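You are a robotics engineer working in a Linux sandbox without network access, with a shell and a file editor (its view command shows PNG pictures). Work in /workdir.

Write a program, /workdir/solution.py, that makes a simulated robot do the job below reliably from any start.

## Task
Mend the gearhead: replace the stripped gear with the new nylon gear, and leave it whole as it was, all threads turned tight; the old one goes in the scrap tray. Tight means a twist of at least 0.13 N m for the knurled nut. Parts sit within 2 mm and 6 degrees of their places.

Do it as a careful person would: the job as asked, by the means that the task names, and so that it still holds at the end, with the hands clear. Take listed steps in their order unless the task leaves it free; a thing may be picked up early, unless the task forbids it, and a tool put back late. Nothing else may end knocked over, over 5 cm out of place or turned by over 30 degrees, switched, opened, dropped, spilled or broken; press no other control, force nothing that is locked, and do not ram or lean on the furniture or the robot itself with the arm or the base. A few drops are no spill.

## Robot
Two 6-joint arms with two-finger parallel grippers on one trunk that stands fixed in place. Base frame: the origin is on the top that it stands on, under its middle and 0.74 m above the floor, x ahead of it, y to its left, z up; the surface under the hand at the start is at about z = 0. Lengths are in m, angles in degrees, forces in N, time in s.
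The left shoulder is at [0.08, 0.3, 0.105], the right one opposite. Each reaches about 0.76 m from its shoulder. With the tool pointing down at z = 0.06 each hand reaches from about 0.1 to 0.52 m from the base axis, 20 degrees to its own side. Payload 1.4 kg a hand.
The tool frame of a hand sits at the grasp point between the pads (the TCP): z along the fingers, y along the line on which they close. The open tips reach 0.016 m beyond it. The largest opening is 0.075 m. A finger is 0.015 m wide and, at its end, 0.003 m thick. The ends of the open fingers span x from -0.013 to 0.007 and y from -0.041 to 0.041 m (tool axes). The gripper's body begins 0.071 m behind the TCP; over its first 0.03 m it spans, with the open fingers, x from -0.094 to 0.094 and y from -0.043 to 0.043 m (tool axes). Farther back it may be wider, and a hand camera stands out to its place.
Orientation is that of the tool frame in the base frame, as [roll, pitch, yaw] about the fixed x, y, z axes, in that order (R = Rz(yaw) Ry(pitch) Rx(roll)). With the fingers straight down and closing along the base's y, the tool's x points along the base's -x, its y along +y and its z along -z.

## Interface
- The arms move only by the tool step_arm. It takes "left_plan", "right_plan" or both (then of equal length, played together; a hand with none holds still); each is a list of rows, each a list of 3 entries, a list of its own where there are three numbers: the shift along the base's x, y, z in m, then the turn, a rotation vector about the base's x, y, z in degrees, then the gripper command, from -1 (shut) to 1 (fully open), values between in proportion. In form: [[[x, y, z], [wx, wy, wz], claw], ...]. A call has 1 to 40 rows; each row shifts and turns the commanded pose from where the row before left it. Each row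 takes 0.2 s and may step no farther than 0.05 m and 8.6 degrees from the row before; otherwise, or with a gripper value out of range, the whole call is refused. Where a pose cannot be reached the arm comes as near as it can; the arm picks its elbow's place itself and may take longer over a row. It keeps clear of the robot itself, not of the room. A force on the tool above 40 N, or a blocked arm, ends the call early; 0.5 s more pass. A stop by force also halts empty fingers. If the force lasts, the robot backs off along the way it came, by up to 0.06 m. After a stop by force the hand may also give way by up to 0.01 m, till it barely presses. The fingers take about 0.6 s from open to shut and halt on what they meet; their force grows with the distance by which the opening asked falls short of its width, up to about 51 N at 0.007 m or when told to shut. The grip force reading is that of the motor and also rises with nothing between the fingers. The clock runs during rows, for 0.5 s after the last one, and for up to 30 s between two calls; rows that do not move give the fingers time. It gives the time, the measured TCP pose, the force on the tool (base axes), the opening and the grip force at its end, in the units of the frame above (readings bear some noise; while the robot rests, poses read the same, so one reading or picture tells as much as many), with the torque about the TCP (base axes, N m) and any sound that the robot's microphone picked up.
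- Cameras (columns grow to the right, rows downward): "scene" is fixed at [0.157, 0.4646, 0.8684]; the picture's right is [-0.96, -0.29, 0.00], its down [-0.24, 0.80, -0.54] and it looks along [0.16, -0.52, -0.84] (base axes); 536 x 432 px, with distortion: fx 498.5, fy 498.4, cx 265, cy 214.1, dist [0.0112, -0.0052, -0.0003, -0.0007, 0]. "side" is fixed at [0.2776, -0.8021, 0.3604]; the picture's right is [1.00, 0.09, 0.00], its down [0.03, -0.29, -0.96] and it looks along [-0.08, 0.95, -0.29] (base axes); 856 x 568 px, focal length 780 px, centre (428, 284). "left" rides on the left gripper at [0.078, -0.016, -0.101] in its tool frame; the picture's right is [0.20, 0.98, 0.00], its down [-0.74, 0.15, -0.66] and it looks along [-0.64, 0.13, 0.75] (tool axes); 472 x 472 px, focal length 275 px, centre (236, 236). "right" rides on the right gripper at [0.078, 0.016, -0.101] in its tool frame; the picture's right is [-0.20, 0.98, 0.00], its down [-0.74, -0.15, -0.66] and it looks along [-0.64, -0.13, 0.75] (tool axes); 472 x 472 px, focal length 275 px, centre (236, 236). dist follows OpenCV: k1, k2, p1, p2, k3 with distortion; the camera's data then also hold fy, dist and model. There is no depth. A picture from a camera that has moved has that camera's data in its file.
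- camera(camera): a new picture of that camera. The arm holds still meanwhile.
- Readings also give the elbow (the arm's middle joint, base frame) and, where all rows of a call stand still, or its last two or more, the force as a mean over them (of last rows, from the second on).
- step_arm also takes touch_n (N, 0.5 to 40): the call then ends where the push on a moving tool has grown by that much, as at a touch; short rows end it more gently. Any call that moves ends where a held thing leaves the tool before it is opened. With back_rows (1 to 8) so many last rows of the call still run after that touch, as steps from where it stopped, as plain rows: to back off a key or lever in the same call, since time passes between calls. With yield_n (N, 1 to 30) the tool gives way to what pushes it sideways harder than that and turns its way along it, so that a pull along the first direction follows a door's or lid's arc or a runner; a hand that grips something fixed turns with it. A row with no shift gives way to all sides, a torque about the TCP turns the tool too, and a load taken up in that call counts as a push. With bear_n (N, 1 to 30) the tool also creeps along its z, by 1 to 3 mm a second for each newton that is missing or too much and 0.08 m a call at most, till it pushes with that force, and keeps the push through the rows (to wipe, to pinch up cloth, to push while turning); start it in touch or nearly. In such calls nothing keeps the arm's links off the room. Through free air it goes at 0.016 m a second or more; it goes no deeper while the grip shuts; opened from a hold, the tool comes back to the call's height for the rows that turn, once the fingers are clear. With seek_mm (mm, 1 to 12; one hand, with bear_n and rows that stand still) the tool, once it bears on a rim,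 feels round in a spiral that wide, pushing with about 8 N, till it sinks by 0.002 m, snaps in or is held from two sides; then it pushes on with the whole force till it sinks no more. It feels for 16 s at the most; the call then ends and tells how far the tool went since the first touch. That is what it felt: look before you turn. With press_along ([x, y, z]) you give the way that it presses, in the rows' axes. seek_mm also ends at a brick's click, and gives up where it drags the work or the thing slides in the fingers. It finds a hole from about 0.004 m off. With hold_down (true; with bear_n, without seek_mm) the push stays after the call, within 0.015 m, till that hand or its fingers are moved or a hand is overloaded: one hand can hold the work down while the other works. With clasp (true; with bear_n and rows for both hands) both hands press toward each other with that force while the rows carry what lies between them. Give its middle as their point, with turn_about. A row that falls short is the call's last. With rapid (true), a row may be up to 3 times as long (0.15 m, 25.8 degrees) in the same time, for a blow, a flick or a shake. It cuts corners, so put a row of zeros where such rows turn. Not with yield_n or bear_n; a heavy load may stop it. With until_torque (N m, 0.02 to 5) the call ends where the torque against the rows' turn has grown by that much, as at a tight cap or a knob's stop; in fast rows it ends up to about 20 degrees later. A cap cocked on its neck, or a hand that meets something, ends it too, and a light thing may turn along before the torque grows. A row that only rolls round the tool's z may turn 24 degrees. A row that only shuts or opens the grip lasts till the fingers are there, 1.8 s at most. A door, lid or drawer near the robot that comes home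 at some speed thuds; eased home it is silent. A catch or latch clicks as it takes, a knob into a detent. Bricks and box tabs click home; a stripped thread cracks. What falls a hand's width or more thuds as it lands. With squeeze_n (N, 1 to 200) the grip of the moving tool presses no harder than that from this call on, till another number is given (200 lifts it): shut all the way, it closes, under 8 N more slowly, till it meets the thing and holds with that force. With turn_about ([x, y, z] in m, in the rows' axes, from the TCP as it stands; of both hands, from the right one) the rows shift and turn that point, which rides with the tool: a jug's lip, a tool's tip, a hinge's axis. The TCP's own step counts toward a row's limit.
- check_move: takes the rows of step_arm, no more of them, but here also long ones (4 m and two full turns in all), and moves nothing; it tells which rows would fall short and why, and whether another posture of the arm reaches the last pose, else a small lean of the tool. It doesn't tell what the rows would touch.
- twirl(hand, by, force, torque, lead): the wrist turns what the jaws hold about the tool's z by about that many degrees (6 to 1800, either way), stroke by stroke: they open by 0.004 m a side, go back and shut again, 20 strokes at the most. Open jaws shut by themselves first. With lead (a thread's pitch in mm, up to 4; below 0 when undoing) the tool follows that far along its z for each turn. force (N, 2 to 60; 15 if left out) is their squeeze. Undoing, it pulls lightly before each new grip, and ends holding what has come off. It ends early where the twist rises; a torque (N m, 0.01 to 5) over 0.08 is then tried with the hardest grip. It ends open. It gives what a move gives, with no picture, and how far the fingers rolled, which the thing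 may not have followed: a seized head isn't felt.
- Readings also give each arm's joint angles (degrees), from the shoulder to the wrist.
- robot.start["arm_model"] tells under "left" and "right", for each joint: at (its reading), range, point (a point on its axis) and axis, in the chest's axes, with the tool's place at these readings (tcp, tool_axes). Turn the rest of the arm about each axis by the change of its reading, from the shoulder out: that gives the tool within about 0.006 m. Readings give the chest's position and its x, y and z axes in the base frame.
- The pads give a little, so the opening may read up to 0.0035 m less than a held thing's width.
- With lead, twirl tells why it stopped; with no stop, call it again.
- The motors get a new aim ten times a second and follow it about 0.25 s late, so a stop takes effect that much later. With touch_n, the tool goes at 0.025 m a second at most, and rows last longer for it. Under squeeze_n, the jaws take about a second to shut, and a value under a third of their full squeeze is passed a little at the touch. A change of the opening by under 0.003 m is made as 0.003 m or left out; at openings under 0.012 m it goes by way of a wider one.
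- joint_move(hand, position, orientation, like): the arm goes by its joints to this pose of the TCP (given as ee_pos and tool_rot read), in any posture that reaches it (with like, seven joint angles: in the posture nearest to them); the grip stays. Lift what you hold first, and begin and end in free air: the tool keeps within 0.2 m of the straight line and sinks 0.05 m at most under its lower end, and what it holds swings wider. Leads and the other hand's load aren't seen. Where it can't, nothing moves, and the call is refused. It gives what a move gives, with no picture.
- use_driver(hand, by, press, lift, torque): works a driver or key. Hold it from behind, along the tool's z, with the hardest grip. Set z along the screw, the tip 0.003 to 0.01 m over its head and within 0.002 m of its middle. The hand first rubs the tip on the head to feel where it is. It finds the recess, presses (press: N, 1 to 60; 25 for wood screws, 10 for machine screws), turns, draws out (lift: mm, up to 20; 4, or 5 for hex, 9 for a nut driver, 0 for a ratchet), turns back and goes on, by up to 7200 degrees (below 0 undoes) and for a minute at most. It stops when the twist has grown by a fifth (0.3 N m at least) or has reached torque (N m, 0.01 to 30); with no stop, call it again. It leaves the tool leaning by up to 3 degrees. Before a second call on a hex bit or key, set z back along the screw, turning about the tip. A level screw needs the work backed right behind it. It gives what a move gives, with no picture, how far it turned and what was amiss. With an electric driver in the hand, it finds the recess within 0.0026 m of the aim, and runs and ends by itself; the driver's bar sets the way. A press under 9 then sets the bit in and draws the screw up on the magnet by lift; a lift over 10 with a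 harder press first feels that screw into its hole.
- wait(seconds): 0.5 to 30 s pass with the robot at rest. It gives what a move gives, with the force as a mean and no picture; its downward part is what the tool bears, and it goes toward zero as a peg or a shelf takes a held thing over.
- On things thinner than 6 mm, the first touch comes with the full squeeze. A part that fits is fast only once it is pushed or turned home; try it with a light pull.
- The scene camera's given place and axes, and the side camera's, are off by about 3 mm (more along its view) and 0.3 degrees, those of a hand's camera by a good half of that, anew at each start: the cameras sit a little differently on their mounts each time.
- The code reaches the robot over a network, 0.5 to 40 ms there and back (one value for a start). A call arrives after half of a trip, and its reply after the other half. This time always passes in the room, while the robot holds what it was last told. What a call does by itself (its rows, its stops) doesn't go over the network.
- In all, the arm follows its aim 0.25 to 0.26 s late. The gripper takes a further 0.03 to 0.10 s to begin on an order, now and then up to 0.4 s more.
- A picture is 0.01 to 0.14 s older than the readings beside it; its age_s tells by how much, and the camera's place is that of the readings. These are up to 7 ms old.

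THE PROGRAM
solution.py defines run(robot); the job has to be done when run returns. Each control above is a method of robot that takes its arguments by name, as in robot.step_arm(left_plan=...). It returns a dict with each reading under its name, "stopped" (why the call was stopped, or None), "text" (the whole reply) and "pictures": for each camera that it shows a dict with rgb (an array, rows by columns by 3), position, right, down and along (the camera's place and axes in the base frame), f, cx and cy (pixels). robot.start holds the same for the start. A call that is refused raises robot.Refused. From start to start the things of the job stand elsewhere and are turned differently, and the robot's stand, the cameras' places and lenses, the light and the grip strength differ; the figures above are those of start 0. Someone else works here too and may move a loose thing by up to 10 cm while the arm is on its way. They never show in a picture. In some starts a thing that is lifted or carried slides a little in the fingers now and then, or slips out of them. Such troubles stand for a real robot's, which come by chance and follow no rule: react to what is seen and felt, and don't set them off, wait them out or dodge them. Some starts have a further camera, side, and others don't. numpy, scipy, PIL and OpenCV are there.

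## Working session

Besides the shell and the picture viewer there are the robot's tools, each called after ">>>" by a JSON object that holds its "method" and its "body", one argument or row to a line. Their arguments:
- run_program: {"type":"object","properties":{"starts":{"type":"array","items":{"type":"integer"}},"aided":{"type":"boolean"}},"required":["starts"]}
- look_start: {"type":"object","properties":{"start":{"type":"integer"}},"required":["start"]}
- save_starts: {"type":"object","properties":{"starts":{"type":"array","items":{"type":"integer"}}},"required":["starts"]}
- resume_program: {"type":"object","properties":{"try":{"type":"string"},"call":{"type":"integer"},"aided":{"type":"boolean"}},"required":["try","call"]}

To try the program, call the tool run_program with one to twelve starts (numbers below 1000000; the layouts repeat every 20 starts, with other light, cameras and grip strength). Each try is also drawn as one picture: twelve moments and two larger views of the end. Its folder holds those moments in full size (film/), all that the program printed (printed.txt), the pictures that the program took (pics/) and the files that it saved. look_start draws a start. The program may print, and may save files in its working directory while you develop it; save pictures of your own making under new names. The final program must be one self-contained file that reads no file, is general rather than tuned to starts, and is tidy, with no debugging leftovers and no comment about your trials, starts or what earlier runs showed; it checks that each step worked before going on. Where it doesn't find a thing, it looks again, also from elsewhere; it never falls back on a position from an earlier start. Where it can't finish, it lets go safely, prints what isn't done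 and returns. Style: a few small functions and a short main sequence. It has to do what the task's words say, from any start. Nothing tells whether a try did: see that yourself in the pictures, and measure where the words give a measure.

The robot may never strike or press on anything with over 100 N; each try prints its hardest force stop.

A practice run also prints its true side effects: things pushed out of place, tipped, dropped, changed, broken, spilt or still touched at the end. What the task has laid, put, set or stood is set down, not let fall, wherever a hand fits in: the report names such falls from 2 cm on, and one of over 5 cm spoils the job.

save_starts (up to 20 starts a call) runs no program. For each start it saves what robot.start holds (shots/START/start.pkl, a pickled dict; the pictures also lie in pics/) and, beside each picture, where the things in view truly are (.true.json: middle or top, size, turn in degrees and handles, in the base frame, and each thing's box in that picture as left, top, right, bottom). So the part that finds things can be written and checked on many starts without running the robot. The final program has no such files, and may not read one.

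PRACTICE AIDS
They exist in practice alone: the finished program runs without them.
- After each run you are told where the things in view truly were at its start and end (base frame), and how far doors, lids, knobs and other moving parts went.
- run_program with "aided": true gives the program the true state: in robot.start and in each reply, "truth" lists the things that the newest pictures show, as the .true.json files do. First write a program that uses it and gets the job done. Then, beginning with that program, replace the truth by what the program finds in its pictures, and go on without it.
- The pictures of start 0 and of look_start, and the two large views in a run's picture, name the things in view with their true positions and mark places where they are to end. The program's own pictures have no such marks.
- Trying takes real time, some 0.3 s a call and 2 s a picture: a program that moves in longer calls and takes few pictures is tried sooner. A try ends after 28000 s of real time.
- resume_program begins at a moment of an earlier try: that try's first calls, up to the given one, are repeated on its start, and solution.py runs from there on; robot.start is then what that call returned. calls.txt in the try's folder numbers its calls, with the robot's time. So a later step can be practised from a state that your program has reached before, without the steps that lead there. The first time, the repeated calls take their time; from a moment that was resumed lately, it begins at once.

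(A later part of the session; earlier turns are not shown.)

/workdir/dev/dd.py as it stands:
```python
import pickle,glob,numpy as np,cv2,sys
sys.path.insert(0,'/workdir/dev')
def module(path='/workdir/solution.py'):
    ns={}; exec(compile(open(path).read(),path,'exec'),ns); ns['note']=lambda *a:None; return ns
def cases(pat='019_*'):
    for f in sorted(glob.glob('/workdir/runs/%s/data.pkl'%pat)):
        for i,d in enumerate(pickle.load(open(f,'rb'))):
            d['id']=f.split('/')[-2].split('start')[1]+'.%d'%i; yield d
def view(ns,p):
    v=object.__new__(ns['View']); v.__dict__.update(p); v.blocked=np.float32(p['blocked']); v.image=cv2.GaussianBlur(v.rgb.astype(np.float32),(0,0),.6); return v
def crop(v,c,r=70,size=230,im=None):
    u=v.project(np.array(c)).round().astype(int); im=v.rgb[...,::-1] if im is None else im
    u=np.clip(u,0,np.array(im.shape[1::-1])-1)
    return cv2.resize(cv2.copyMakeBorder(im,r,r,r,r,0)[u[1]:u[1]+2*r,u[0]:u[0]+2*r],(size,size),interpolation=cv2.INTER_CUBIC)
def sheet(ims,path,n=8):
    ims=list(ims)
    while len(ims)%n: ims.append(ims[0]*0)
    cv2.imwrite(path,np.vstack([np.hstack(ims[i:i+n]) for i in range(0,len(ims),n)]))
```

```bash
cd /workdir/dev; (python3 t13.py 02[12] gear 8 | grep -v HUNT > /tmp/a.txt &) ; python3 t13.py 023 gear 8 | grep -v HUNT | cut -c1-150; python3 t13.py 02 nut 4 | grep -v HUNT | cut -c1-150; sleep 10; cat /tmp/a.txt | cut -c1-150
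```

```text
023_start130 275 output gear centre err 60/90 | old 0.28 err 1/90 t90 | new 0.37 err 0/90 t90 [258.  -6.  46.]
023_start130 287 output gear centre err 46/90 | old 0.30 err 6/90 t60 | new 0.38 err 2/90 t87 [258.  -6.  46.]
023_start130 322 output gear centre err 25/45 | old 0.50 err 2/45 t45 | new 0.51 err 2/45 t44 [ 269. -131.    5.]
023_start130 489 output gear centre err 59/63 | old 0.44 err 4/63 t65 | new 0.48 err 2/63 t63 [240. -52.  13.]
023_start130 501 output gear centre err 26/63 | old 0.47 err 6/63 t53 | new 0.49 err 14/63 t10 [231. -48.   4.]
023_start132 273 output gear centre err 45/0 | old 0.34 err 17/0 t71 | new 0.39 err 16/0 t157 [ 339. -117.   53.]
023_start132 308 output gear centre err 25/45 | old 0.52 err 2/45 t45 | new 0.54 err 2/45 t45 [ 342. -181.    5.]
023_start133 365 stripped gear centre err 12/0 | old 0.68 err 9/0 t0 | new 0.62 err 9/0 t0 [ 84. -79.   0.]
023_start133 387 stripped gear centre err 12/0 | old 0.68 err 10/0 t0 | new 0.62 err 10/0 t0 [ 85. -80.   0.]
023_start133 470 output gear centre err 29/0 | old 0.63 err 12/0 t0 | new 0.65 err 12/0 t0 [ 260. -391.    0.]
023_start133 494 output gear centre err 39/45 | old 0.50 err 12/45 t45 | new 0.53 err 12/45 t45 [ 262. -389.    5.]
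023_start134 276 output gear centre err 51/0 | old 0.43 err 4/0 t14 | new 0.54 err 4/0 t18 [ 273. -156.   24.]
023_start135 406 output gear centre err 222/120 | old 0.00 err 361/120 t45 | new -0.00 err 360/120 t49 [342.  42.  10.]
023_start137 273 output gear centre err 50/127 | old 0.51 err 11/127 t125 | new 0.55 err 10/127 t125 [ 293. -204.   32.]
023_start137 285 output gear centre err 22/127 | old 0.43 err 12/127 t125 | new 0.45 err 11/127 t125 [ 293. -204.   33.]
023_start137 316 output gear centre err 33/45 | old 0.59 err 9/45 t45 | new 0.62 err 10/45 t45 [ 300. -312.    5.]
023_start137 389 stripped gear centre err 13/0 | old 0.73 err 8/0 t0 | new 0.67 err 8/0 t0 [233.   3.   0.]
023_start137 426 stripped gear centre err 10/0 | old 0.72 err 8/0 t0 | new 0.65 err 8/0 t0 [246.  46.   0.]
023_start137 462 stripped gear centre err 10/0 | old 0.73 err 8/0 t0 | new 0.66 err 8/0 t0 [246.  46.   0.]
023_start137 496 stripped gear centre err 11/0 | old 0.72 err 8/0 t0 | new 0.65 err 8/0 t0 [245.  48.   0.]
023_start137 533 stripped gear centre err 12/0 | old 0.72 err 8/0 t0 | new 0.66 err 8/0 t0 [243.  48.   0.]
023_start139 345 new gear centre err 55/97 | old 0.00 err 61/97 t152 | new 0.00 err 61/97 t152 [309. -29.  45.]
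023_start139 359 new gear centre err 62/97 | old 0.00 err 20/97 t110 | new 0.00 err 20/97 t110 [ 308. -104.   49.]
023_start140 293 stripped gear centre err 39/11 | old 0.83 err 4/11 t7 | new 0.79 err 4/11 t11 [262. -75.   4.]
023_start140 307 stripped gear centre err 12/11 | old 0.75 err 3/11 t10 | new 0.71 err 4/11 t16 [262. -75.   6.]
023_start140 384 new gear centre err 11/0 | old 0.62 err 5/0 t0 | new 0.57 err 5/0 t0 [ 254. -236.    0.]
023_start140 417 new gear centre err 9/0 | old 0.80 err 4/0 t0 | new 0.73 err 4/0 t0 [ 287. -319.    0.]
023_start140 452 new gear centre err 9/0 | old 0.79 err 3/0 t0 | new 0.73 err 4/0 t0 [ 284. -321.    0.]
023_start140 488 new gear centre err 9/0 | old 0.80 err 4/0 t0 | new 0.73 err 4/0 t0 [ 284. -319.    0.]
023_start140 524 new gear centre err 8/0 | old 0.80 err 3/0 t0 | new 0.73 err 3/0 t0 [ 284. -319.    0.]
023_start140 611 output gear centre err 65/90 | old 0.19 err 10/90 t115 | new 0.25 err 5/90 t89 [ 329. -127.   48.]
021_start105 653 nut centre err 13/90 | old 0.35 err 7/90 t90 | new 0.34 err 7/90 t90 [ 222. -157.    9.]
021_start106 78 nut centre err 35/90 | old 0.46 err 7/90 t89 | new 0.43 err 7/90 t89 [ 265. -284.    9.]
021_start106 90 nut centre err 10/90 | old 0.45 err 7/90 t89 | new 0.43 err 7/90 t89 [ 265. -284.    9.]
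021_start107 536 nut centre err 25/39 | old 0.57 err 7/39 t111 | new 0.57 err 7/39 t110 [ 268. -192.   12.]
021_start107 718 nut centre err 63/0 | old 0.00 err 17/0 t129 | new 0.00 err 17/0 t96 [327. -62.  63.]
022_start106 77 nut centre err 77/90 | old 0.72 err 9/90 t117 | new 0.67 err 8/90 t99 [ 250. -338.   14.]
022_start106 89 nut centre err 13/90 | old 0.63 err 6/90 t90 | new 0.62 err 6/90 t90 [ 249. -323.   12.]
022_start106 111 nut centre err 10/90 | old 0.61 err 7/90 t91 | new 0.59 err 7/90 t88 [ 250. -338.   12.]
022_start106 133 nut centre err 16/90 | old 0.58 err 6/90 t94 | new 0.57 err 6/90 t90 [ 249. -324.   11.]
021_start100 271 output gear centre err 36/45 | old 0.64 err 5/45 t46 | new 0.67 err 4/45 t47 [ 355. -198.    5.]
021_start101 270 output gear centre err 65/69 | old 0.23 err 19/69 t86 | new 0.23 err 19/69 t86 [308. -91.  23.]
021_start101 282 output gear centre err 29/69 | old 0.26 err 6/69 t75 | new 0.28 err 6/69 t73 [ 300. -104.   18.]
021_start103 384 output gear centre err 48/45 | old 0.50 err 6/45 t46 | new 0.48 err 6/45 t45 [ 270. -221.    4.]
021_start103 396 output gear centre err 26/45 | old 0.50 err 6/45 t46 | new 0.51 err 5/45 t45 [ 271. -221.    4.]
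021_start104 291 output gear centre err 35/45 | old 0.58 err 6/45 t43 | new 0.60 err 5/45 t45 [276. -96.   6.]
021_start104 303 output gear centre err 24/45 | old 0.59 err 6/45 t44 | new 0.60 err 6/45 t46 [277. -96.   5.]
021_start107 304 stripped gear centre err 12/0 | old 0.73 err 8/0 t0 | new 0.67 err 8/0 t0 [219. -33.   0.]
021_start109 293 stripped gear centre err 9/180 | old 0.73 err 4/180 t174 | new 0.72 err 3/180 t171 [255. -24.  16.]
021_start109 326 stripped gear centre err 26/180 | old 0.75 err 4/180 t179 | new 0.74 err 4/180 t179 [ 393. -236.   15.]
021_start109 357 stripped gear centre err 31/180 | old 0.76 err 3/180 t179 | new 0.74 err 3/180 t179 [ 396. -241.   15.]
021_start109 369 stripped gear centre err 9/180 | old 0.74 err 3/180 t179 | new 0.73 err 4/180 t179 [ 396. -241.   15.]
021_start109 401 stripped gear centre err 31/180 | old 0.76 err 4/180 t179 | new 0.74 err 4/180 t179 [ 397. -240.   15.]
021_start109 413 stripped gear centre err 9/180 | old 0.73 err 4/180 t179 | new 0.72 err 4/180 t179 [ 397. -239.   15.]
021_start109 446 stripped gear centre err 33/180 | old 0.77 err 3/180 t179 | new 0.76 err 3/180 t179 [ 394. -243.   15.]
021_start109 458 stripped gear centre err 9/180 | old 0.75 err 3/180 t179 | new 0.64 err 3/180 t0 [ 396. -243.    0.]
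022_start111 365 output gear centre err 26/0 | old 0.67 err 1/0 t0 | new 0.69 err 1/0 t0 [ 346. -264.    0.]
022_start111 412 output gear centre err 123/120 | old 0.34 err 2/120 t119 | new 0.27 err 2/120 t119 [ 365. -155.   29.]
022_start111 424 output gear centre err 18/120 | old 0.37 err 2/120 t119 | new 0.39 err 2/120 t120 [ 364. -155.   29.]
022_start111 449 output gear centre err 45/120 | old 0.43 err 2/120 t119 | new 0.45 err 2/120 t119 [ 349. -165.   29.]
022_start111 461 output gear centre err 17/120 | old 0.38 err 2/120 t119 | new 0.40 err 2/120 t119 [ 349. -165.   29.]
022_start111 493 output gear centre err 28/45 | old 0.55 err 3/45 t44 | new 0.57 err 2/45 t44 [ 353. -282.    5.]
022_start111 524 output gear centre err 26/0 | old 0.67 err 1/0 t0 | new 0.69 err 1/0 t0 [ 351. -265.    0.]
022_start114 376 output gear centre err 27/0 | old 0.69 err 8/0 t0 | new 0.71 err 8/0 t0 [ 357. -207.    0.]
022_start116 552 output gear centre err 49/45 | old 0.44 err 6/45 t41 | new 0.56 err 6/45 t42 [ 277. -127.   29.]
022_start117 380 output gear centre err 119/120 | old 0.17 err 181/120 t81 | new 0.22 err 11/120 t114 [ 256. -222.   25.]
022_start117 392 output gear centre err 161/120 | old 0.23 err 288/120 t115 | new -22.86 err 194/120 t45 [ 380. -355.   83.]
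022_start117 404 output gear centre err 282/120 | old 0.70 err 287/120 t25 | new -0.07 err 322/120 t120 [ 481. -468.   29.]
022_start117 427 output gear centre err 296/120 | old 0.58 err 309/120 t27 | new -0.08 err 300/120 t120 [ 464. -473.   29.]
022_start117 450 output gear centre err 320/120 | old 0.50 err 336/120 t121 | new 0.24 err 500/120 t120 [ 736. -315.   29.]
022_start117 471 output gear centre err 324/120 | old 0.32 err 384/120 t102 | new 0.04 err 386/120 t119 [ 650. -290.   29.]
022_start117 481 output gear centre err 382/120 | old 0.95 err 558/120 t45 | new -0.13 err 366/120 t45 [ 638. -316.    5.]
022_start125 301 stripped gear centre err 84/0 | old 0.76 err 1/0 t0 | new 0.61 err 1/0 t0 [244. -74.   0.]
r 17/177 | old 1.03 err 6/177 t0 | new 1.04 err 6/177 t1 [ 166. -104.    2.]
022_start116 257 cover centre err 79/0 | old 0.72 err 11/0 t7 | new 1.20 err 7/0 t5 [257. -83.  59.]
022_start116 290 cover centre err 18/0 | old 0.74 err 6/0 t0 | new 0.75 err 6/0 t0 [116. -57.   1.]
022_start116 319 cover centre err 18/0 | old 0.76 err 6/0 t0 | new 0.76 err 6/0 t0 [117. -80.   0.]
022_start116 350 cover centre err 18/0 | old 0.76 err 6/0 t0 | new 0.76 err 5/0 t0 [116. -80.   1.]
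022_start116 380 cover centre err 18/0 | old 0.76 err 6/0 t0 | new 0.76 err 6/0 t0 [115. -80.   1.]
023_start132 495 cover centre err 27/7 | old 0.78 err 9/7 t1 | new 0.83 err 3/7 t5 [222. -74.   8.]
023_start133 255 cover centre err 80/21 | old 0.76 err 17/21 t8 | new 1.18 err 12/21 t21 [ 254. -138.   55.]
023_start133 267 cover centre err 74/21 | old 0.79 err 15/21 t12 | new 1.30 err 12/21 t21 [ 255. -138.   56.]
023_start136 421 cover centre err 33/14 | old 0.82 err 10/14 t0 | new 0.84 err 8/14 t1 [154. -89.   3.]
023_start136 440 cover centre err 24/14 | old 0.78 err 10/14 t0 | new 0.79 err 8/14 t0 [153. -89.   3.]
023_start138 440 cover centre err 127/177 | old 0.72 err 12/177 t0 | new 0.60 err 12/177 t0 [120.  -9.   0.]
023_start138 450 cover centre err 20/177 | old 0.98 err 14/177 t0 | new 1.00 err 13/177 t2 [123. -10.   3.]
023_start138 480 cover centre err 21/177 | old 1.01 err 14/177 t0 | new 1.02 err 13/177 t2 [134. -88.   3.]
023_start138 509 cover centre err 20/177 | old 1.01 err 13/177 t0 | new 1.03 err 13/177 t1 [132. -88.   2.]
023_start138 540 cover centre err 20/177 | old 1.01 err 13/177 t0 | new 1.03 err 12/177 t2 [133. -88.   3.]
023_start138 572 cover centre err 21/177 | old 0.99 err 14/177 t0 | new 1.01 err 13/177 t2 [132. -89.   3.]
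023_start138 604 cover centre err 21/177 | old 1.01 err 13/177 t0 | new 1.03 err 12/177 t2 [131. -88.   3.]
023_start138 635 cover centre err 20/177 | old 0.99 err 13/177 t0 | new 1.01 err 13/177 t3 [132. -89.   4.]
023_start138 666 cover centre err 20/177 | old 1.00 err 13/177 t0 | new 1.02 err 12/177 t3 [133. -87.   4.]
023_start138 697 cover centre err 21/177 | old 1.00 err 13/177 t0 | new 1.02 err 13/177 t3 [132. -89.   4.]
023_start138 726 cover centre err 20/177 | old 1.01 err 13/177 t0 | new 1.02 err 13/177 t2 [134. -87.   3.]
023_start138 758 cover centre err 20/177 | old 1.00 err 14/177 t0 | new 1.01 err 13/177 t2 [132. -88.   3.]
```

```bash
cd /workdir; ls; ls dev dev/old/v8; wc -l dev/c*.py solution.py dev/old/v8/solution_final.py; for f in dev/c*.py; do diff -q $f dev/old/v8/$(basename $f); done
```

```text
dev
pics
runs
shots
solution.py
start0
summ.py
dev:
S1.pkl
__pycache__
build.sh
c0_head.txt
c1_geom.py
c2_arm.py
c3_model.py
c4_bench.py
c5_nut.py
c6_job.py
c7_main.py
cal1.py
cal2.py
cal3.py
cal4.py
cal5.py
cal6.py
cal7.py
d1.py
data_013_start20.pkl
data_013_start24.pkl
data_013_start26.pkl
data_013_start35.pkl
dd.py
devtools.py
dumplies.py
e1.py
e2.py
e3.py
e4.py
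e5.py
e6.py
e7.py
e8.py
ed.py
ends.py
ev.sh
fake.py
final.sh
fing.pkl
fits.py
grp.pkl
inject.py
kin.py
lay.py
lib0.py
lies_021_start100.pkl
lies_021_start101.pkl
lies_021_start103.pkl
lies_021_start104.pkl
lies_021_start105.pkl
lies_021_start106.pkl
lies_021_start107.pkl
lies_021_start109.pkl
lies_021_start111.pkl
lies_022_start106.pkl
lies_022_start111.pkl
lies_022_start113.pkl
lies_022_start114.pkl
lies_022_start116.pkl
lies_022_start117.pkl
lies_022_start125.pkl
lies_023_start130.pkl
lies_023_start132.pkl
lies_023_start133.pkl
lies_023_start134.pkl
lies_023_start135.pkl
lies_023_start136.pkl
lies_023_start137.pkl
lies_023_start138.pkl
lies_023_start139.pkl
lies_023_start140.pkl
lies_027_start144.pkl
lies_027_start147.pkl
lies_027_start149.pkl
lies_027_start154.pkl
lies_027_start155.pkl
m1.py
m2.py
m3.py
mkcp.py
off.py
old
p1.py
p2.py
show.sh
slide.py
t1.py
t10.py
t11.py
t12.py
t13.py
t14.py
t2.py
t3.py
t4.py
t5.py
t6.py
t7.py
t8.py
t9.py
tw.py
tw2.py
tw3.py
unused.py
vis0.py
weak.py
zoom.py

dev/old/v8:
c0_head.txt
c1_geom.py
c2_arm.py
c3_model.py
c4_bench.py
c5_nut.py
c6_job.py
c7_main.py
solution_final.py
   362 dev/c1_geom.py
   287 dev/c2_arm.py
   137 dev/c3_model.py
   174 dev/c4_bench.py
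    88 dev/c5_nut.py
   611 dev/c6_job.py
    17 dev/c7_main.py
    61 dev/cal1.py
    60 dev/cal2.py
    16 dev/cal3.py
    20 dev/cal4.py
    82 dev/cal5.py
    28 dev/cal6.py
    22 dev/cal7.py
  1682 solution.py
  1655 dev/old/v8/solution_final.py
  5302 total
Files dev/c4_bench.py and dev/old/v8/c4_bench.py differ
Files dev/c6_job.py and dev/old/v8/c6_job.py differdiff: dev/old/v8/cal1.py: No such file or directory
diff: dev/old/v8/cal2.py: No such file or directory
diff: dev/old/v8/cal3.py: No such file or directory
diff: dev/old/v8/cal4.py: No such file or directory
diff: dev/old/v8/cal5.py: No such file or directory
diff: dev/old/v8/cal6.py: No such file or directory
diff: dev/old/v8/cal7.py: No such file or directory
```

```bash
cd /workdir; cat dev/c0_head.txt; cat dev/c6_job.py
```

```text
"""Mends the gearhead: takes it apart, scraps the stripped gear, fits the new one and closes it again.

The fixed cameras find the things. The hands' cameras measure each grasp and each seat against the
gearhead's own edges, which also tells how far the soft arms lie from their readings.
"""


# ---------------------------------------------------------------- the job

TRUNK = [ring(AXIS, radius, top)[:, 0] for radius, top in ((0.052, 0.05), (0.035, 0.1), (0.018, 0.2))]
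CLEAR = 18 * MM
TRIES = [level((0, 0, 0))] * 2 + [level(apply(spun(k * 2.4), [radius * MM, 0, 0]), turned * DEG) for k, (radius, turned)
                                  in enumerate([(0.9, 0), (0.9, 0), (0.9, 0), (0, 1), (0, -1), (1.8, 0), (1.8, 0), (1.8, 0)])]


class Job:
    def __init__(self, robot):
        self.robot, self.bench, self.frame = robot, Bench(), None
        self.arms = [Arm(robot, side) for side in ("right", "left")]
        self.resting, self.active = set(), self.arms[0]

    # ------------------------------------------------------------ looking

    def rest(self, arm):
        if arm not in self.resting:
            arm.travel(arm.facing(arm.foot + [0.2, 0.1 * arm.foot[1], 0]))
            self.resting.add(arm)

    def use(self, arm):
        for other in self.arms:
            if other is not arm:
                self.rest(other)
        self.resting.discard(arm)
        self.active = arm
        return arm

    def overviews(self):
        for arm in self.arms:
            self.rest(arm)
        for name in ("scene", "side"):
            if name in self.robot.start["pictures"]:
                yield View(self.robot.camera(camera=name)["pictures"][name])

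    def lay_out(self):
        def seat(centre, z):
            return self.frame @ pose([*centre, z])

        self.nuts = [Part("nut", NUT, seat(stud, COVER_TOP)) for stud in STUDS]
        self.cover = Part("cover", COVER, seat(AXIS, BASE_TOP))
        self.output = Part("output gear", OUTPUT_GEAR, seat(SHAFT, 0.0245))
        self.old_gear = Part("stripped gear", OLD_GEAR, seat(MIDDLE, 0.0315))
        self.new_gear = Part("new gear", NEW_GEAR, seat(MIDDLE, 0.0315), False)
        self.brass = Part("brass gear", BRASS_GEAR, seat(INPUT, 0.0245))
        self.tray = Part("scrap tray", TRAY, None, False)
        self.parts = [*self.nuts, self.cover, self.output, self.old_gear, self.new_gear, self.brass, self.tray]

    def survey(self):
        """Finds the gearhead, the new gear and the scrap tray."""
        views = [View(self.robot.start["pictures"]["scene"]), *self.overviews()]
        for arm in self.arms:
            if not any(arm.find_mount() or arm.shift(0.02 * UP) for _ in range(3)):
                raise Trouble(f"the {arm.side} hand's camera does not show its fingers")
        self.find_frame(views)
        self.lay_out()
        for view in views:
            self.bench.see(view)
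        for arm in self.arms[::-1]:
            views += self.take_bearings(arm)
        for part in self.new_gear, self.tray:
            score, found = max((self.search(view, part, self.frame, 0.5) for view in views), key=first)
            note("survey", (part.name, score, found[:3, 3] * 1000 if score else 0))
            part.pose = found if score > self.likely(part) else next(self.hunt(part))
        self.bench.bare |= self.bench.patch(self.new_gear.hull())

    def stand(self, arm, roll=0.0):
        """Takes a hand to where it has the gearhead in sight."""
        reach = (self.frame[:3, 3] - arm.foot) * [1, 1, 0]
        self.use(arm).travel(arm.facing(arm.foot + reach * min(1, 0.41 / norm(reach)), roll))

    def find_frame(self, views):
        """Finds the gearhead, with the hands if need be, and makes sure from close by which way round it stands."""
        share, frame = max(map(find_gearhead, views), key=first)
        for arm in self.arms:
            if share < 0.55:
                self.use(arm).travel(arm.facing([0.22, 0.2 * arm.foot[1], 0]))
                share, frame = find_gearhead(arm.look(), 3)
        if share < 0.55:
            raise Trouble("the gearhead is not in sight")
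        self.frame, arm = frame, self.arms[1]
        self.stand(arm)
        view, shape = arm.look(), gearhead_shape(None, STUDS, True, True)
        self.frame = max(frame, frame @ spun(np.pi), key=lambda T: view.register(shape, T, doubt(15, 2.5)).count)
        note("flip", ([view.register(shape, T, doubt(15, 2.5)).count for T in (frame, frame @ spun(np.pi))],))

    def take_bearings(self, arm):
        """Learns a hand's errors from pictures of the gearhead, and gives these pictures."""
        views = []
        for roll in np.array([0, 80, -80, -40, 40, 0]) * DEG:
            self.stand(arm, roll)
            if self.sight(arm):
                views.append(self.view)
            if len(views) == 3:
                return views
        raise Trouble(f"the {arm.side} hand cannot make out the gearhead")

    def hulls(self, skip=None):
        """The things on the bench whose places are known; the gearhead's pale housing comes first."""
        parts = [part for part in self.parts if part.pose is not None and part is not skip]
        return [apply(self.frame, body) for body in HOUSING + FITTINGS] + sum((part.bodies(part.pose) for part in parts), [])

    def heights(self, part, berth=0.0):
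        robot = TRUNK + [arm.base for arm in self.arms]
        return self.bench.heights(self.hulls(part) + robot, [] if part.pose is None else [part.hull()], berth)

    def search(self, view, part, near, reach):
        return view.without(self.hulls(part)).search(part.kind, near[:3, 3] * [1, 1, 0], reach)

    def likely(self, part):
        """The score from which a patch is worth a closer look. A part that has been handled may have tumbled."""
        return 0.35 if part is self.tray else 0.68 if part.pose is None else 0.45

    def sight(self, arm):
        """Looks with a hand, and measures what it holds and where it is. Tells whether the gearhead showed."""
        view = arm.look()
        if arm.load is not None:
            self.check_hold(arm, view)
            view = view.without([apply(view.pose @ inverse(arm.mount) @ arm.load.hold, arm.load.kind.hull)])
        nuts = [stud for stud, nut in zip(STUDS, self.nuts) if nut.fitted]
        shape = gearhead_shape(apply(inverse(self.frame), view.pose[:3, 3]), nuts, self.cover.fitted, self.output.fitted)
        located = arm.locate(view, self.frame, shape)
        view.pose, self.view = arm.pose() @ arm.mount, view
        self.taken = self.bench.see(view) if arm.fixes else np.zeros_like(self.bench.bare)
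        note("at", apply(inverse(self.frame), arm.pose()[:3, 3]) * 1000)
        return located

    def check_hold(self, arm, view):
        """Measures how the held part sits in the fingers."""
        part, view = arm.load, view.without([])
        if part.rest is not None:
            return
        view.pose = arm.mount
        turns = [yaw for yaw in part.kind.turns if abs(yaw) < 9 * DEG]
        spread = doubt([2, 0.5, 0.5], [0.7, 1.5, 2 * (len(turns) > 1) + 0.01])
        near = variants(part.hold, (steps(0.002, 0.6 * MM), [0], [0]), turns)
        fit = view.measure(part.kind.shape, near, spread)
        note("hold", view, fit, fit.pose[:3, 3] * 1000, fit.pose[:2, 2] / DEG)
        if fit.share < 0.48:
            wide = [variants(nudge(part.hold, [0, 0, 0, 0, tilt, 0]), (steps(0.01, MM), [0], steps(0.008, 4 * MM) + 0.004), turns)
                    for tilt in steps(21 * DEG, 7 * DEG)]
            slid = view.measure(part.kind.shape, np.concatenate(wide), spread + doubt([0, 0, 2], [0, 3, 0]), 10)
            note("slid", view, slid, slid.pose[:3, 3] * 1000, slid.pose[:2, 2] / DEG)
            fit = slid if slid.count > 1.25 * fit.count else fit
        if fit.share > 0.48 and fit.count > 11:
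            part.hold = fit.pose

    def measure(self, part, near, reach):
        """Looks for the edges of a part that stands about at near in the newest picture."""
        kind, grid = part.kind, steps(reach, 0.7 * MM if part.kind.round else 1.5 * MM)
        fit = self.view.measure(kind.shape, variants(near, (grid, grid, [0]), kind.turns),
                                doubt([2, 2, 0.7], [0.3, 0.3, 2 * (len(kind.turns) > 1) + 0.01]))
        note(part.name, self.view, fit, fit.pose[:3, 3] * 1000, heading(fit.pose) / DEG)
        least = 0.5 if part is self.old_gear else 0.6 if kind.teeth else 0.72
        if fit.share > least and fit.count > 0.35 * len(kind.shape.pairs):
            return level(fit.pose[:3, 3], heading(fit.pose))
        return None

    def spot(self, part):
        """Looks for a loose part in the newest picture, near where it was. Tells whether it showed."""
        for reach in 0.015, 0.13:
            score, found = self.search(self.view, part, part.pose, reach)
            note("search", (part.name, reach, score))
            if score > 0.55 and part is not self.tray:
                found = self.measure(part, found @ spun(heading(part.pose) * part.kind.round), 0.003)
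            if score > 0.55 and found is not None:
                part.pose = found
                return True
        return False

    def has_room(self, arm, part, T):
        return self.bench.room(self.heights(part), arm, T, OPEN) > 0.01 and arm.lean(T) < 20 * DEG

    def look_from(self, arm, T):
        self.use(arm).travel(T, OPEN)
        self.sight(arm)
        return self.view

    def lookouts(self, part, near):
        """Pictures from the fixed cameras, and then from the hands wherever they have room."""
        for view in self.overviews():
            yield view.without([hand_points(arm.pose(), OPEN, arm.bearing(arm.pose()[:3, 3])) for arm in self.arms])
        stands = [(arm, arm.facing(apply(level(arm.foot * [1, 1, 0], bearing * np.sign(arm.foot[1])), [radius, 0, TRAVEL]), roll))
                  for arm in self.arms for bearing in np.array([-70, -35, 0, 35]) * DEG
                  for radius, roll in ((0.35, 0), (0.25, 1.2), (0.25, -1.2))]
        for arm, stand in sorted(stands, key=lambda pair: norm((pair[1] - near)[:2, 3])):
            if self.has_room(arm, part, stand):
                yield self.look_from(arm, stand)

    def hunt(self, part):
        """Gives the likely poses of a lost part, from more and more pictures."""
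        known, likely, tried = part.pose is not None, self.likely(part), []
        near, far = (part.pose, 0.3) if known else (self.frame, 0.5)
        for view in self.lookouts(part, near):
            view = view.without(TRUNK + [arm.base for arm in self.arms])
            if known and part.kind.round:
                view = self.bench.confine(view.without(self.hulls(part)))
            for reach in 0.13, far, far:
                score, found = self.search(view, part, near, reach)
                note("hunt", (part.name, reach, score, found[:3, 3] * 1000 if score else 0))
                if score > likely:
                    view = view.without([apply(found, part.kind.hull)])
                    if sum(norm(gap(found, T)[:2]) < 0.03 for T in tried) < 2:
                        tried.append(found)
                        yield found
        raise Trouble(f"the {part.name} is not to be found")

    def evidence(self, view, part):
        """For each pixel, how much it speaks for a part's being there (1) or against it (-1)."""
        hulls, other = self.hulls(part), view.mask("other")
        value = other * (2 - self.bench.confine(view.without(hulls)).blocked) - 1
        if part is self.cover:
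            value = np.maximum(2 * view.mask("blue"), 0.7 * other) - 1
        elif part.kind.dark:
            housing, rest = (view.without(some).blocked for some in (hulls[:len(HOUSING)], hulls[len(HOUSING):]))
            value = np.where(housing, np.minimum(2 * view.mask("dark") - 1, 1 - rest), value)
        return value * (1 - view.blocked)

    def inspect(self, arm, part):
        """Looks at a part from all sides, and gives its pose however it lies, or None."""
        place, views = at_height(part.pose, TRAVEL)[:3, 3], []
        inward = (arm.foot - place) * [1, 1, 0] / norm((arm.foot - place)[:2])
        for roll in sorted(steps(101 * DEG, 50 * DEG), reverse=bool(arm.roll(arm.pose()) > 0)):
            stands = (arm.facing(place + back * inward, roll) for back in (0, 0.04, -0.04, 0.08, 0.12))
            stand = next((T for T in stands if self.has_room(arm, part, T)), None)
            if stand is not None:
                views.append(self.look_from(arm, stand))
        if len(views) < 2:
            return None
        pictures = [(view, self.evidence(view, part)) for view in views]
        score, found = Silhouettes(part.kind, pictures, self.bench, self.hulls(part), place).find()
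        note("LIES", views, None, part, found, score)
        return found if score > 0.1 else None

    # ------------------------------------------------------------ carrying

    def holds(self, arm, part):
        """The ways to hold a part in which this hand's wrist can bring it to its seat."""
        holds = [part.kind.held(grip) for grip in part.kind.grips]
        return [hold for hold in holds if part.kind.round or abs(arm.roll(part.seat @ inverse(hold))) < SPAN]

    def grasp(self, arm, part, T, holds=None, heights=None):
        """The best tool pose for a part that stands on the bench at T, with its cost."""
        heights, best = self.heights(part) if heights is None else heights, (np.inf, None)
        for hold in holds or self.holds(arm, part):
            tool = T @ inverse(hold)
            tight = max(0, 0.01 - self.bench.room(heights, arm, tool, part.kind.width + SLACK + 4 * MM))
            cost = tight / (2 * MM) + 0.2 * abs(arm.roll(tool)) + 4 * arm.stops_near(tool)
            if cost < best[0] and tight < 0.06:
                best = min(best, (cost + arm.lean(raised(tool, 0.02)) / (2 * DEG), tool), key=first)
        return best

    def take(self, arm, part, tool, width, rest=None):
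        """Comes down round a part and shuts the fingers."""
        arm.move(raised(tool, 0.004), lead=arm.lag(), pace=0.012)
        arm.settle(tool, MM, 3)
        note("take", arm.miss(tool)[:3] * 1000)
        if arm.miss(tool)[2] < -4 * MM:
            arm.balk()
        arm.move(0.0, STILL)
        if not arm.holds(width):
            raise Mishap(f"the {part.name} is not in the fingers")
        hold = inverse(arm.pose()) @ part.pose
        hold[1, 3] = 0
        if not part.fitted:
            self.bench.bare |= self.bench.patch(part.hull())
        self.have(arm, part, hold, rest)

    def have(self, arm, part, hold, rest=None):
        """Notes how a part sits in the fingers that have just shut on it."""
        arm.load, part.pose, part.fitted = part, None, False
        part.hold, part.rest, part.width = hold, rest, arm.read("opening")
        self.check_hold(arm, arm.look())
        part.gripped = part.hold

    def draw_up(self, arm):
        """Raises the held part slowly till it is free of any pins."""
< truncated lines 286-310 >
..., height)

    def turned_holds(self, part):
        hold = part.hold if part.rest is None else part.hold @ part.rest
        return [hold @ spun(yaw) for yaw in (ANY_WAY if part.kind.round else (0, np.pi))]

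    def free_spot(self, arm, taker):
        """A place on bare mat for the held part: on this hand's side, or where the taker's can have it, too."""
        part, hands = arm.load, {arm, taker or arm}
        near = self.frame[:3, 3] + [-0.05, 0.4 * sum(hand.foot[1] for hand in hands), 0]
        for margin, inner, outer, berth in (0.026, 0.22, 0.39, 0.1), (0.02, 0.18, 0.41, 0.1), (0.014, 0.16, 0.44, 0):
            heights = self.heights(part, berth)
            for spot in self.bench.spots(heights, part.kind, heading(self.frame), near, margin):
                if all(inner < norm((spot[:3, 3] - hand.foot)[:2]) < outer for hand in hands):
                    cost, tool = self.grasp(arm, part, spot, self.turned_holds(part), heights)
                    if cost < 1 and (taker is None or self.grasp(taker, part, tool @ part.hold, None, heights)[0] < 1):
                        return tool @ part.hold
        raise Trouble(f"there is no room for the {part.name}")

    def park(self, arm, taker=None):
        """Stands the held part on the mat, at a spot that still looks bare from close by."""
        part = arm.load
        for _ in range(4):
            spot = self.free_spot(arm, taker)
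            self.carry(arm, spot @ inverse(part.hold))
            self.sight(arm)
            patch = self.bench.patch(apply(spot, part.kind.hull))
            note("spot", (spot[:3, 3] * 1000, (patch & self.taken).sum(), patch.sum()))
            if (patch & self.taken).sum() < 0.3 * patch.sum():
                return self.set_down(arm, spot @ inverse(part.hold))
            self.bench.bare &= ~self.taken
        raise Trouble(f"there is no room for the {part.name}")

    def pick(self, arm, part):
        """Tries once to pick up a loose part: True if it is held, False if it was elsewhere, None if it didn't show."""
        tool = self.grasp(arm, part, part.pose)[1]
        if tool is None or not self.has_room(arm, part, at_height(tool, TRAVEL)):
            return None
        self.use(arm).travel(tool, min(OPEN, part.kind.width + 2 * SLACK))
        for rise in 0.03, None:
            self.sight(arm)
            if not self.spot(part):
                return None
            last, (cost, tool) = tool, self.grasp(arm, part, part.pose)
            if tool is None or norm(gap(tool, last)[:2]) > (0.02 if rise else 0.006):
                return False
            arm.move(*arm.way(arm.pose(), raised(tool, rise or 0.02)), min(OPEN, part.kind.width + SLACK + 4 * MM),
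                     lead=arm.lag())
        self.take(arm, part, tool, part.kind.width)
        return True

    def pinch(self, arm, part):
        """The best way to take a tumbled part: its cost, the tool's pose, the part's width there and its rest."""
        best, heights = (np.inf,), self.heights(part)
        for body, placed in zip(part.kind.bodies, part.bodies(part.pose)):
            width = np.ptp(body[:, 0])
            for tool, rest in pinches(part.kind, part.pose, body):
                tight = max(0, 0.008 - self.bench.room(heights, arm, tool, min(OPEN, width + 1.5 * SLACK)))
                cost = tight / (2 * MM) + 4 * np.arccos(rest[2, 2]) + 6 * abs(tool[2, 1]) + 3 * (1 + tool[2, 2])
                cost += 0.3 * abs(arm.roll(tool)) + 4 * arm.stops_near(tool) + (width < part.kind.hull[:, 0].max())
                if cost < best[0] and tight < 0.02 and abs(arm.roll(tool)) < 100 * DEG:
                    best = min(best, (cost + arm.lean(tool, raised(tool, 0.03)) / (2 * DEG), tool, width, rest), key=first)
            heights = np.maximum(heights, self.bench.stack([placed]))
        return best

    def set_up(self, part):
        """Sets a tumbled part on the mat, as upright as the hand can. False if the part showed, None if it didn't."""
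        arm, last = self.nearest(part.pose), part.pose
        found = self.inspect(arm, part)
        if found is None:
            return None
        part.pose = found
        cost, *way = self.pinch(arm, part)
        note("pinch", (cost, *((way[0][:3, 3] * 1000, way[0][:3, 2], way[1], np.arccos(way[2][2, 2]) / DEG) if way else ())))
        if cost < np.inf and norm((part.hull().mean(0) - last[:3, 3])[:2]) < 0.025:
            arm.travel(way[0], min(OPEN, way[1] + 1.5 * SLACK))
            self.sight(arm)
            arm.move(raised(way[0], 0.035), lead=arm.lag())
            self.sight(arm)
            self.take(arm, part, *way)
            self.draw_up(arm)
            self.park(arm)
        part.pose = level(part.hull().mean(0) * [1, 1, 0], heading(part.pose))
        return False

    def fetch(self, arm, part):
        """Gets a loose part into this hand from wherever it is; the other hand brings it nearer if need be."""
        if arm.load is part and part.rest is None:
            return
        for hand in self.arms:
            if hand.load is part:
                self.park(hand, arm)
        guesses, shown = self.hunt(part), None if part.pose is None else True
        for _ in range(12):
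            if shown is None:
                part.pose = next(guesses)
            costs = {hand: self.grasp(hand, part, part.pose)[0] for hand in self.arms}
            hand = arm if costs[arm] < min(costs.values()) + 1.5 else min(costs, key=costs.get)
            shown = self.pick(hand, part)
            if shown and hand is arm and part.hold[2, 2] < -np.cos(3 * DEG):
                return
            if shown:
                self.park(hand, arm)
            if shown is None:
                shown = self.set_up(part)
        raise Trouble(f"the {part.name} cannot be picked up")

    # ------------------------------------------------------------ the gearhead

    def along(self, arm, tools):
        """Of some tool poses, the one with the camera looking along the gearhead."""
        return min(tools, key=lambda tool: 2 * abs(wrap(heading(tool) - heading(self.frame) - np.pi / 2, np.pi))
                   + abs(arm.roll(tool)))

    def seat_grasp(self, arm, part):
        return self.along(arm, [part.seat @ inverse(hold) for hold in self.holds(arm, part)])

    def nearest(self, T):
        return min(self.arms, key=lambda arm: norm((T[:3, 3] - arm.foot)[:2]))

    def arm_for(self, part):
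        if part.kind is NUT:
            return self.nearest(part.seat)
        return min(self.arms, key=lambda arm: arm.lean(raised(self.seat_grasp(arm, part), part.kind.entry + 0.006)) / DEG
                   + (arm.side == "left"))

    def approach(self, arm, part, tool):
        """Brings the open fingers over a fitted part, and makes sure of where they are."""
        arm.travel(tool, min(OPEN, part.kind.width + SLACK + 8 * MM * (part.kind is not NUT)))
        self.sight(arm)
        arm.move(raised(tool, 0.025), lead=arm.lag())
        if not self.sight(arm):
            raise Mishap("the gearhead is not where it was seen")

    def lift_out(self, arm, part):
        """Draws a fitted part straight up off its pins."""
        tool = self.seat_grasp(arm, part)
        self.approach(arm, part, tool)
        self.take(arm, part, tool, part.kind.width)
        self.draw_up(arm)

    def line_up(self, arm, seat):
        """Brings the held part to rest just over the pins of a seat."""
        part, over = arm.load, raised(seat, arm.load.kind.entry + 0.003)
        if part.has_slid():
            raise Mishap(f"the {part.name} has slid in the fingers")
        arm.move(*arm.way(arm.pose(), raised(over, 0.004) @ inverse(part.hold)), lead=arm.lag())
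        arm.settle(over @ inverse(part.hold), 0.5 * MM, 2)
        for _ in range(3):
            self.sight(arm)
            note("miss", gap(arm.pose() @ part.hold, seat) * np.repeat([1000, 1 / DEG], 3))
            if arm.settle(over @ inverse(part.hold), 0.45 * MM):
                break

    def meshing_seats(self, part):
        """The seats of a part, turned so that a gear's teeth fall between those of the pinion that drives it."""
        if not part.kind.teeth:
            return [part.seat]
        driver = self.new_gear if part is self.output else self.brass
        phase = (heading(self.frame) - heading(driver.pose)) * PINION
        return [level(part.seat[:3, 3], heading(self.frame) + (phase + k * 2 * np.pi) / part.kind.teeth)
                for k in range(part.kind.teeth)]

    def push_home(self, arm, seat):
        """Lowers a part that is on its pins; a gear is turned a little if its teeth meet. Tells whether it is home."""
        part = arm.load
        for share in (0, 1 / 3, -1 / 3, 1 / 6, 1 / 2) if part.kind.teeth else (0, 0):
            tool = seat @ spun(share * 2 * np.pi / max(part.kind.teeth, 1)) @ inverse(part.hold)
            if share:
                arm.settle(at_height(tool, arm.pose()[2, 3] + 0.003), MM, 3)
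            arm.sink(raised(tool, -0.003), 3 * MM)
            self.sight(arm)
            note("home", gap(arm.pose() @ part.hold, seat) * np.repeat([1000, 1 / DEG], 3))
            if (arm.pose() @ part.hold)[2, 3] < seat[2, 3] + 1.5 * MM:
                return True
        return False

    def insert(self, arm, part):
        """Sets the held part on its pins."""
        tool = self.along(arm, [seat @ inverse(part.hold) for seat in self.meshing_seats(part)])
        part.seat = tool @ part.hold
        self.carry(arm, tool)
        self.sight(arm)
        for shift in TRIES:
            seat = part.seat @ shift
            self.line_up(arm, seat)
            if arm.sink(raised(seat, part.kind.entry - 0.004) @ inverse(part.hold), 1.5 * MM) and self.push_home(arm, seat):
                self.release(arm, seat[2, 3])
                part.fitted = True
                return
        raise Mishap(f"the {part.name} does not go onto its seat")

    def unscrew(self, arm, nut):
        """Turns a nut off its stud and holds it."""
        wrench = Wrench(arm, nut.seat[:3, 3])
        self.approach(arm, nut, wrench.tool(wrench.low))
        arm.move(wrench.tool(wrench.low), lead=arm.lag(), pace=0.012)
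        wrench.undo()
        self.have(arm, nut, NUT.held(0))

    def screw_on(self, arm, nut):
        """Starts the held nut on its stud and turns it tight."""
        nut.hold = nut.hold @ spun(heading(inverse(nut.hold)))
        wrench = Wrench(arm, nut.seat[:3, 3] + [0, 0, NUT.entry])
        self.carry(arm, wrench.tool(wrench.high))
        self.sight(arm)
        for shift in TRIES[1:5]:
            self.line_up(arm, level(nut.seat[:3, 3], heading(wrench.tool(wrench.high))) @ shift)
            if wrench.start(nut):
                arm.load, nut.pose, nut.fitted = None, nut.seat, True
                return wrench.tighten()
        raise Mishap("a nut does not take its thread")

    # ------------------------------------------------------------ the steps

    def remove(self, arm, part):
        if part.fitted:
            (self.unscrew if part.kind is NUT else self.lift_out)(self.use(arm), part)

    def take_off(self, part):
        """Takes a part off the gearhead, and stands it on the mat or, if it is scrap, in the tray."""
        arm = self.arm_for(part)
        self.remove(arm, part)
        if part is self.old_gear:
            return self.scrap(part)
        self.fetch(arm, part)
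        self.park(arm)

    def scrap(self, part):
        """Stands a part in the middle of the scrap tray."""
        guesses, shown = self.hunt(self.tray), self.tray.pose is not None
        for roll in np.tile([0, 70, -70], 3) * DEG:
            if not shown:
                for arm in self.arms:
                    if arm.load is part:
                        self.park(arm)
                self.tray.pose = next(guesses)
            arm = self.nearest(self.tray.pose)
            self.fetch(arm, part)
            last = self.tray.pose
            arm.travel(arm.facing(last[:3, 3], roll))
            self.sight(arm)
            shown = self.spot(self.tray)
            if shown and norm(gap(self.tray.pose, last)[:2]) < 0.025:
                floor, holds = raised(self.tray.pose, TRAY_FLOOR), self.turned_holds(part)
                tool = self.grasp(arm, part, floor, holds, self.heights(self.tray))[1]
                if tool is not None:
                    arm.travel(tool)
                    self.set_down(arm, tool, TRAY_FLOOR)
                    return self.check_tray(arm, part)
        raise Trouble("the scrap tray cannot be reached")

    def check_tray(self, arm, part):
        """Makes sure that the tray is round the part that was just stood in it."""
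        arm.travel(arm.pose())
        self.sight(arm)
        if self.spot(self.tray) and norm(gap(part.pose, self.tray.pose)[:2]) > 0.04:
            raise Mishap(f"the {part.name} has not ended in the tray")

    def put_on(self, part):
        """Fetches a part and fits it."""
        arm = self.arm_for(part)
        self.remove(arm, part)
        self.fetch(arm, part)
        (self.screw_on if part.kind is NUT else self.insert)(arm, part)

    def recover(self, part):
        """Frees the hand after a mishap, and looks for where the part has got to."""
        arm = self.active
        if arm.load is not None and arm.holds(part.width):
            return self.park(arm)
        if arm.load is not None:
            arm.load, part.pose = None, arm.pose() @ part.hold
        arm.move(min(OPEN, max(part.kind.width, arm.read("opening")) + SLACK))
        arm.travel(arm.pose())
        if part.pose is None:
            return
        part.fitted = False
        if norm(gap(part.pose, part.seat)[:2]) < 0.03:
            self.sight(arm)
            part.fitted = any(self.measure(part, raised(part.seat, rise), MM) is not None for rise in (0, 0.003, 0.006))
        part.pose = part.seat if part.fitted else level(part.pose[:3, 3] * [1, 1, 0], heading(part.pose))

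    def do(self, step, part):
        note("STEP", self, None, step.__name__, part.name)
        for attempt in range(6):
            try:
                if attempt:
                    self.recover(part)
                return step(part)
            except Mishap as mishap:
                print(f"{mishap}; trying again".capitalize())
                note("MISHAP", str(mishap))
        raise Trouble(f"the {part.name} keeps going wrong")

    def withdraw(self, arm):
        """Sets down what a hand still holds, and takes the hand out of the way."""
        for _ in range(3):
            try:
                if arm.load is not None and arm.holds(arm.load.width):
                    self.park(self.use(arm))
                arm.load = None
                if arm not in self.resting:
                    arm.move(min(OPEN, arm.read("opening") + SLACK))
                return self.rest(arm)
            except (Trouble, self.robot.Refused) as trouble:
                print(f"The {arm.side} hand is not clear yet: {trouble}")
```

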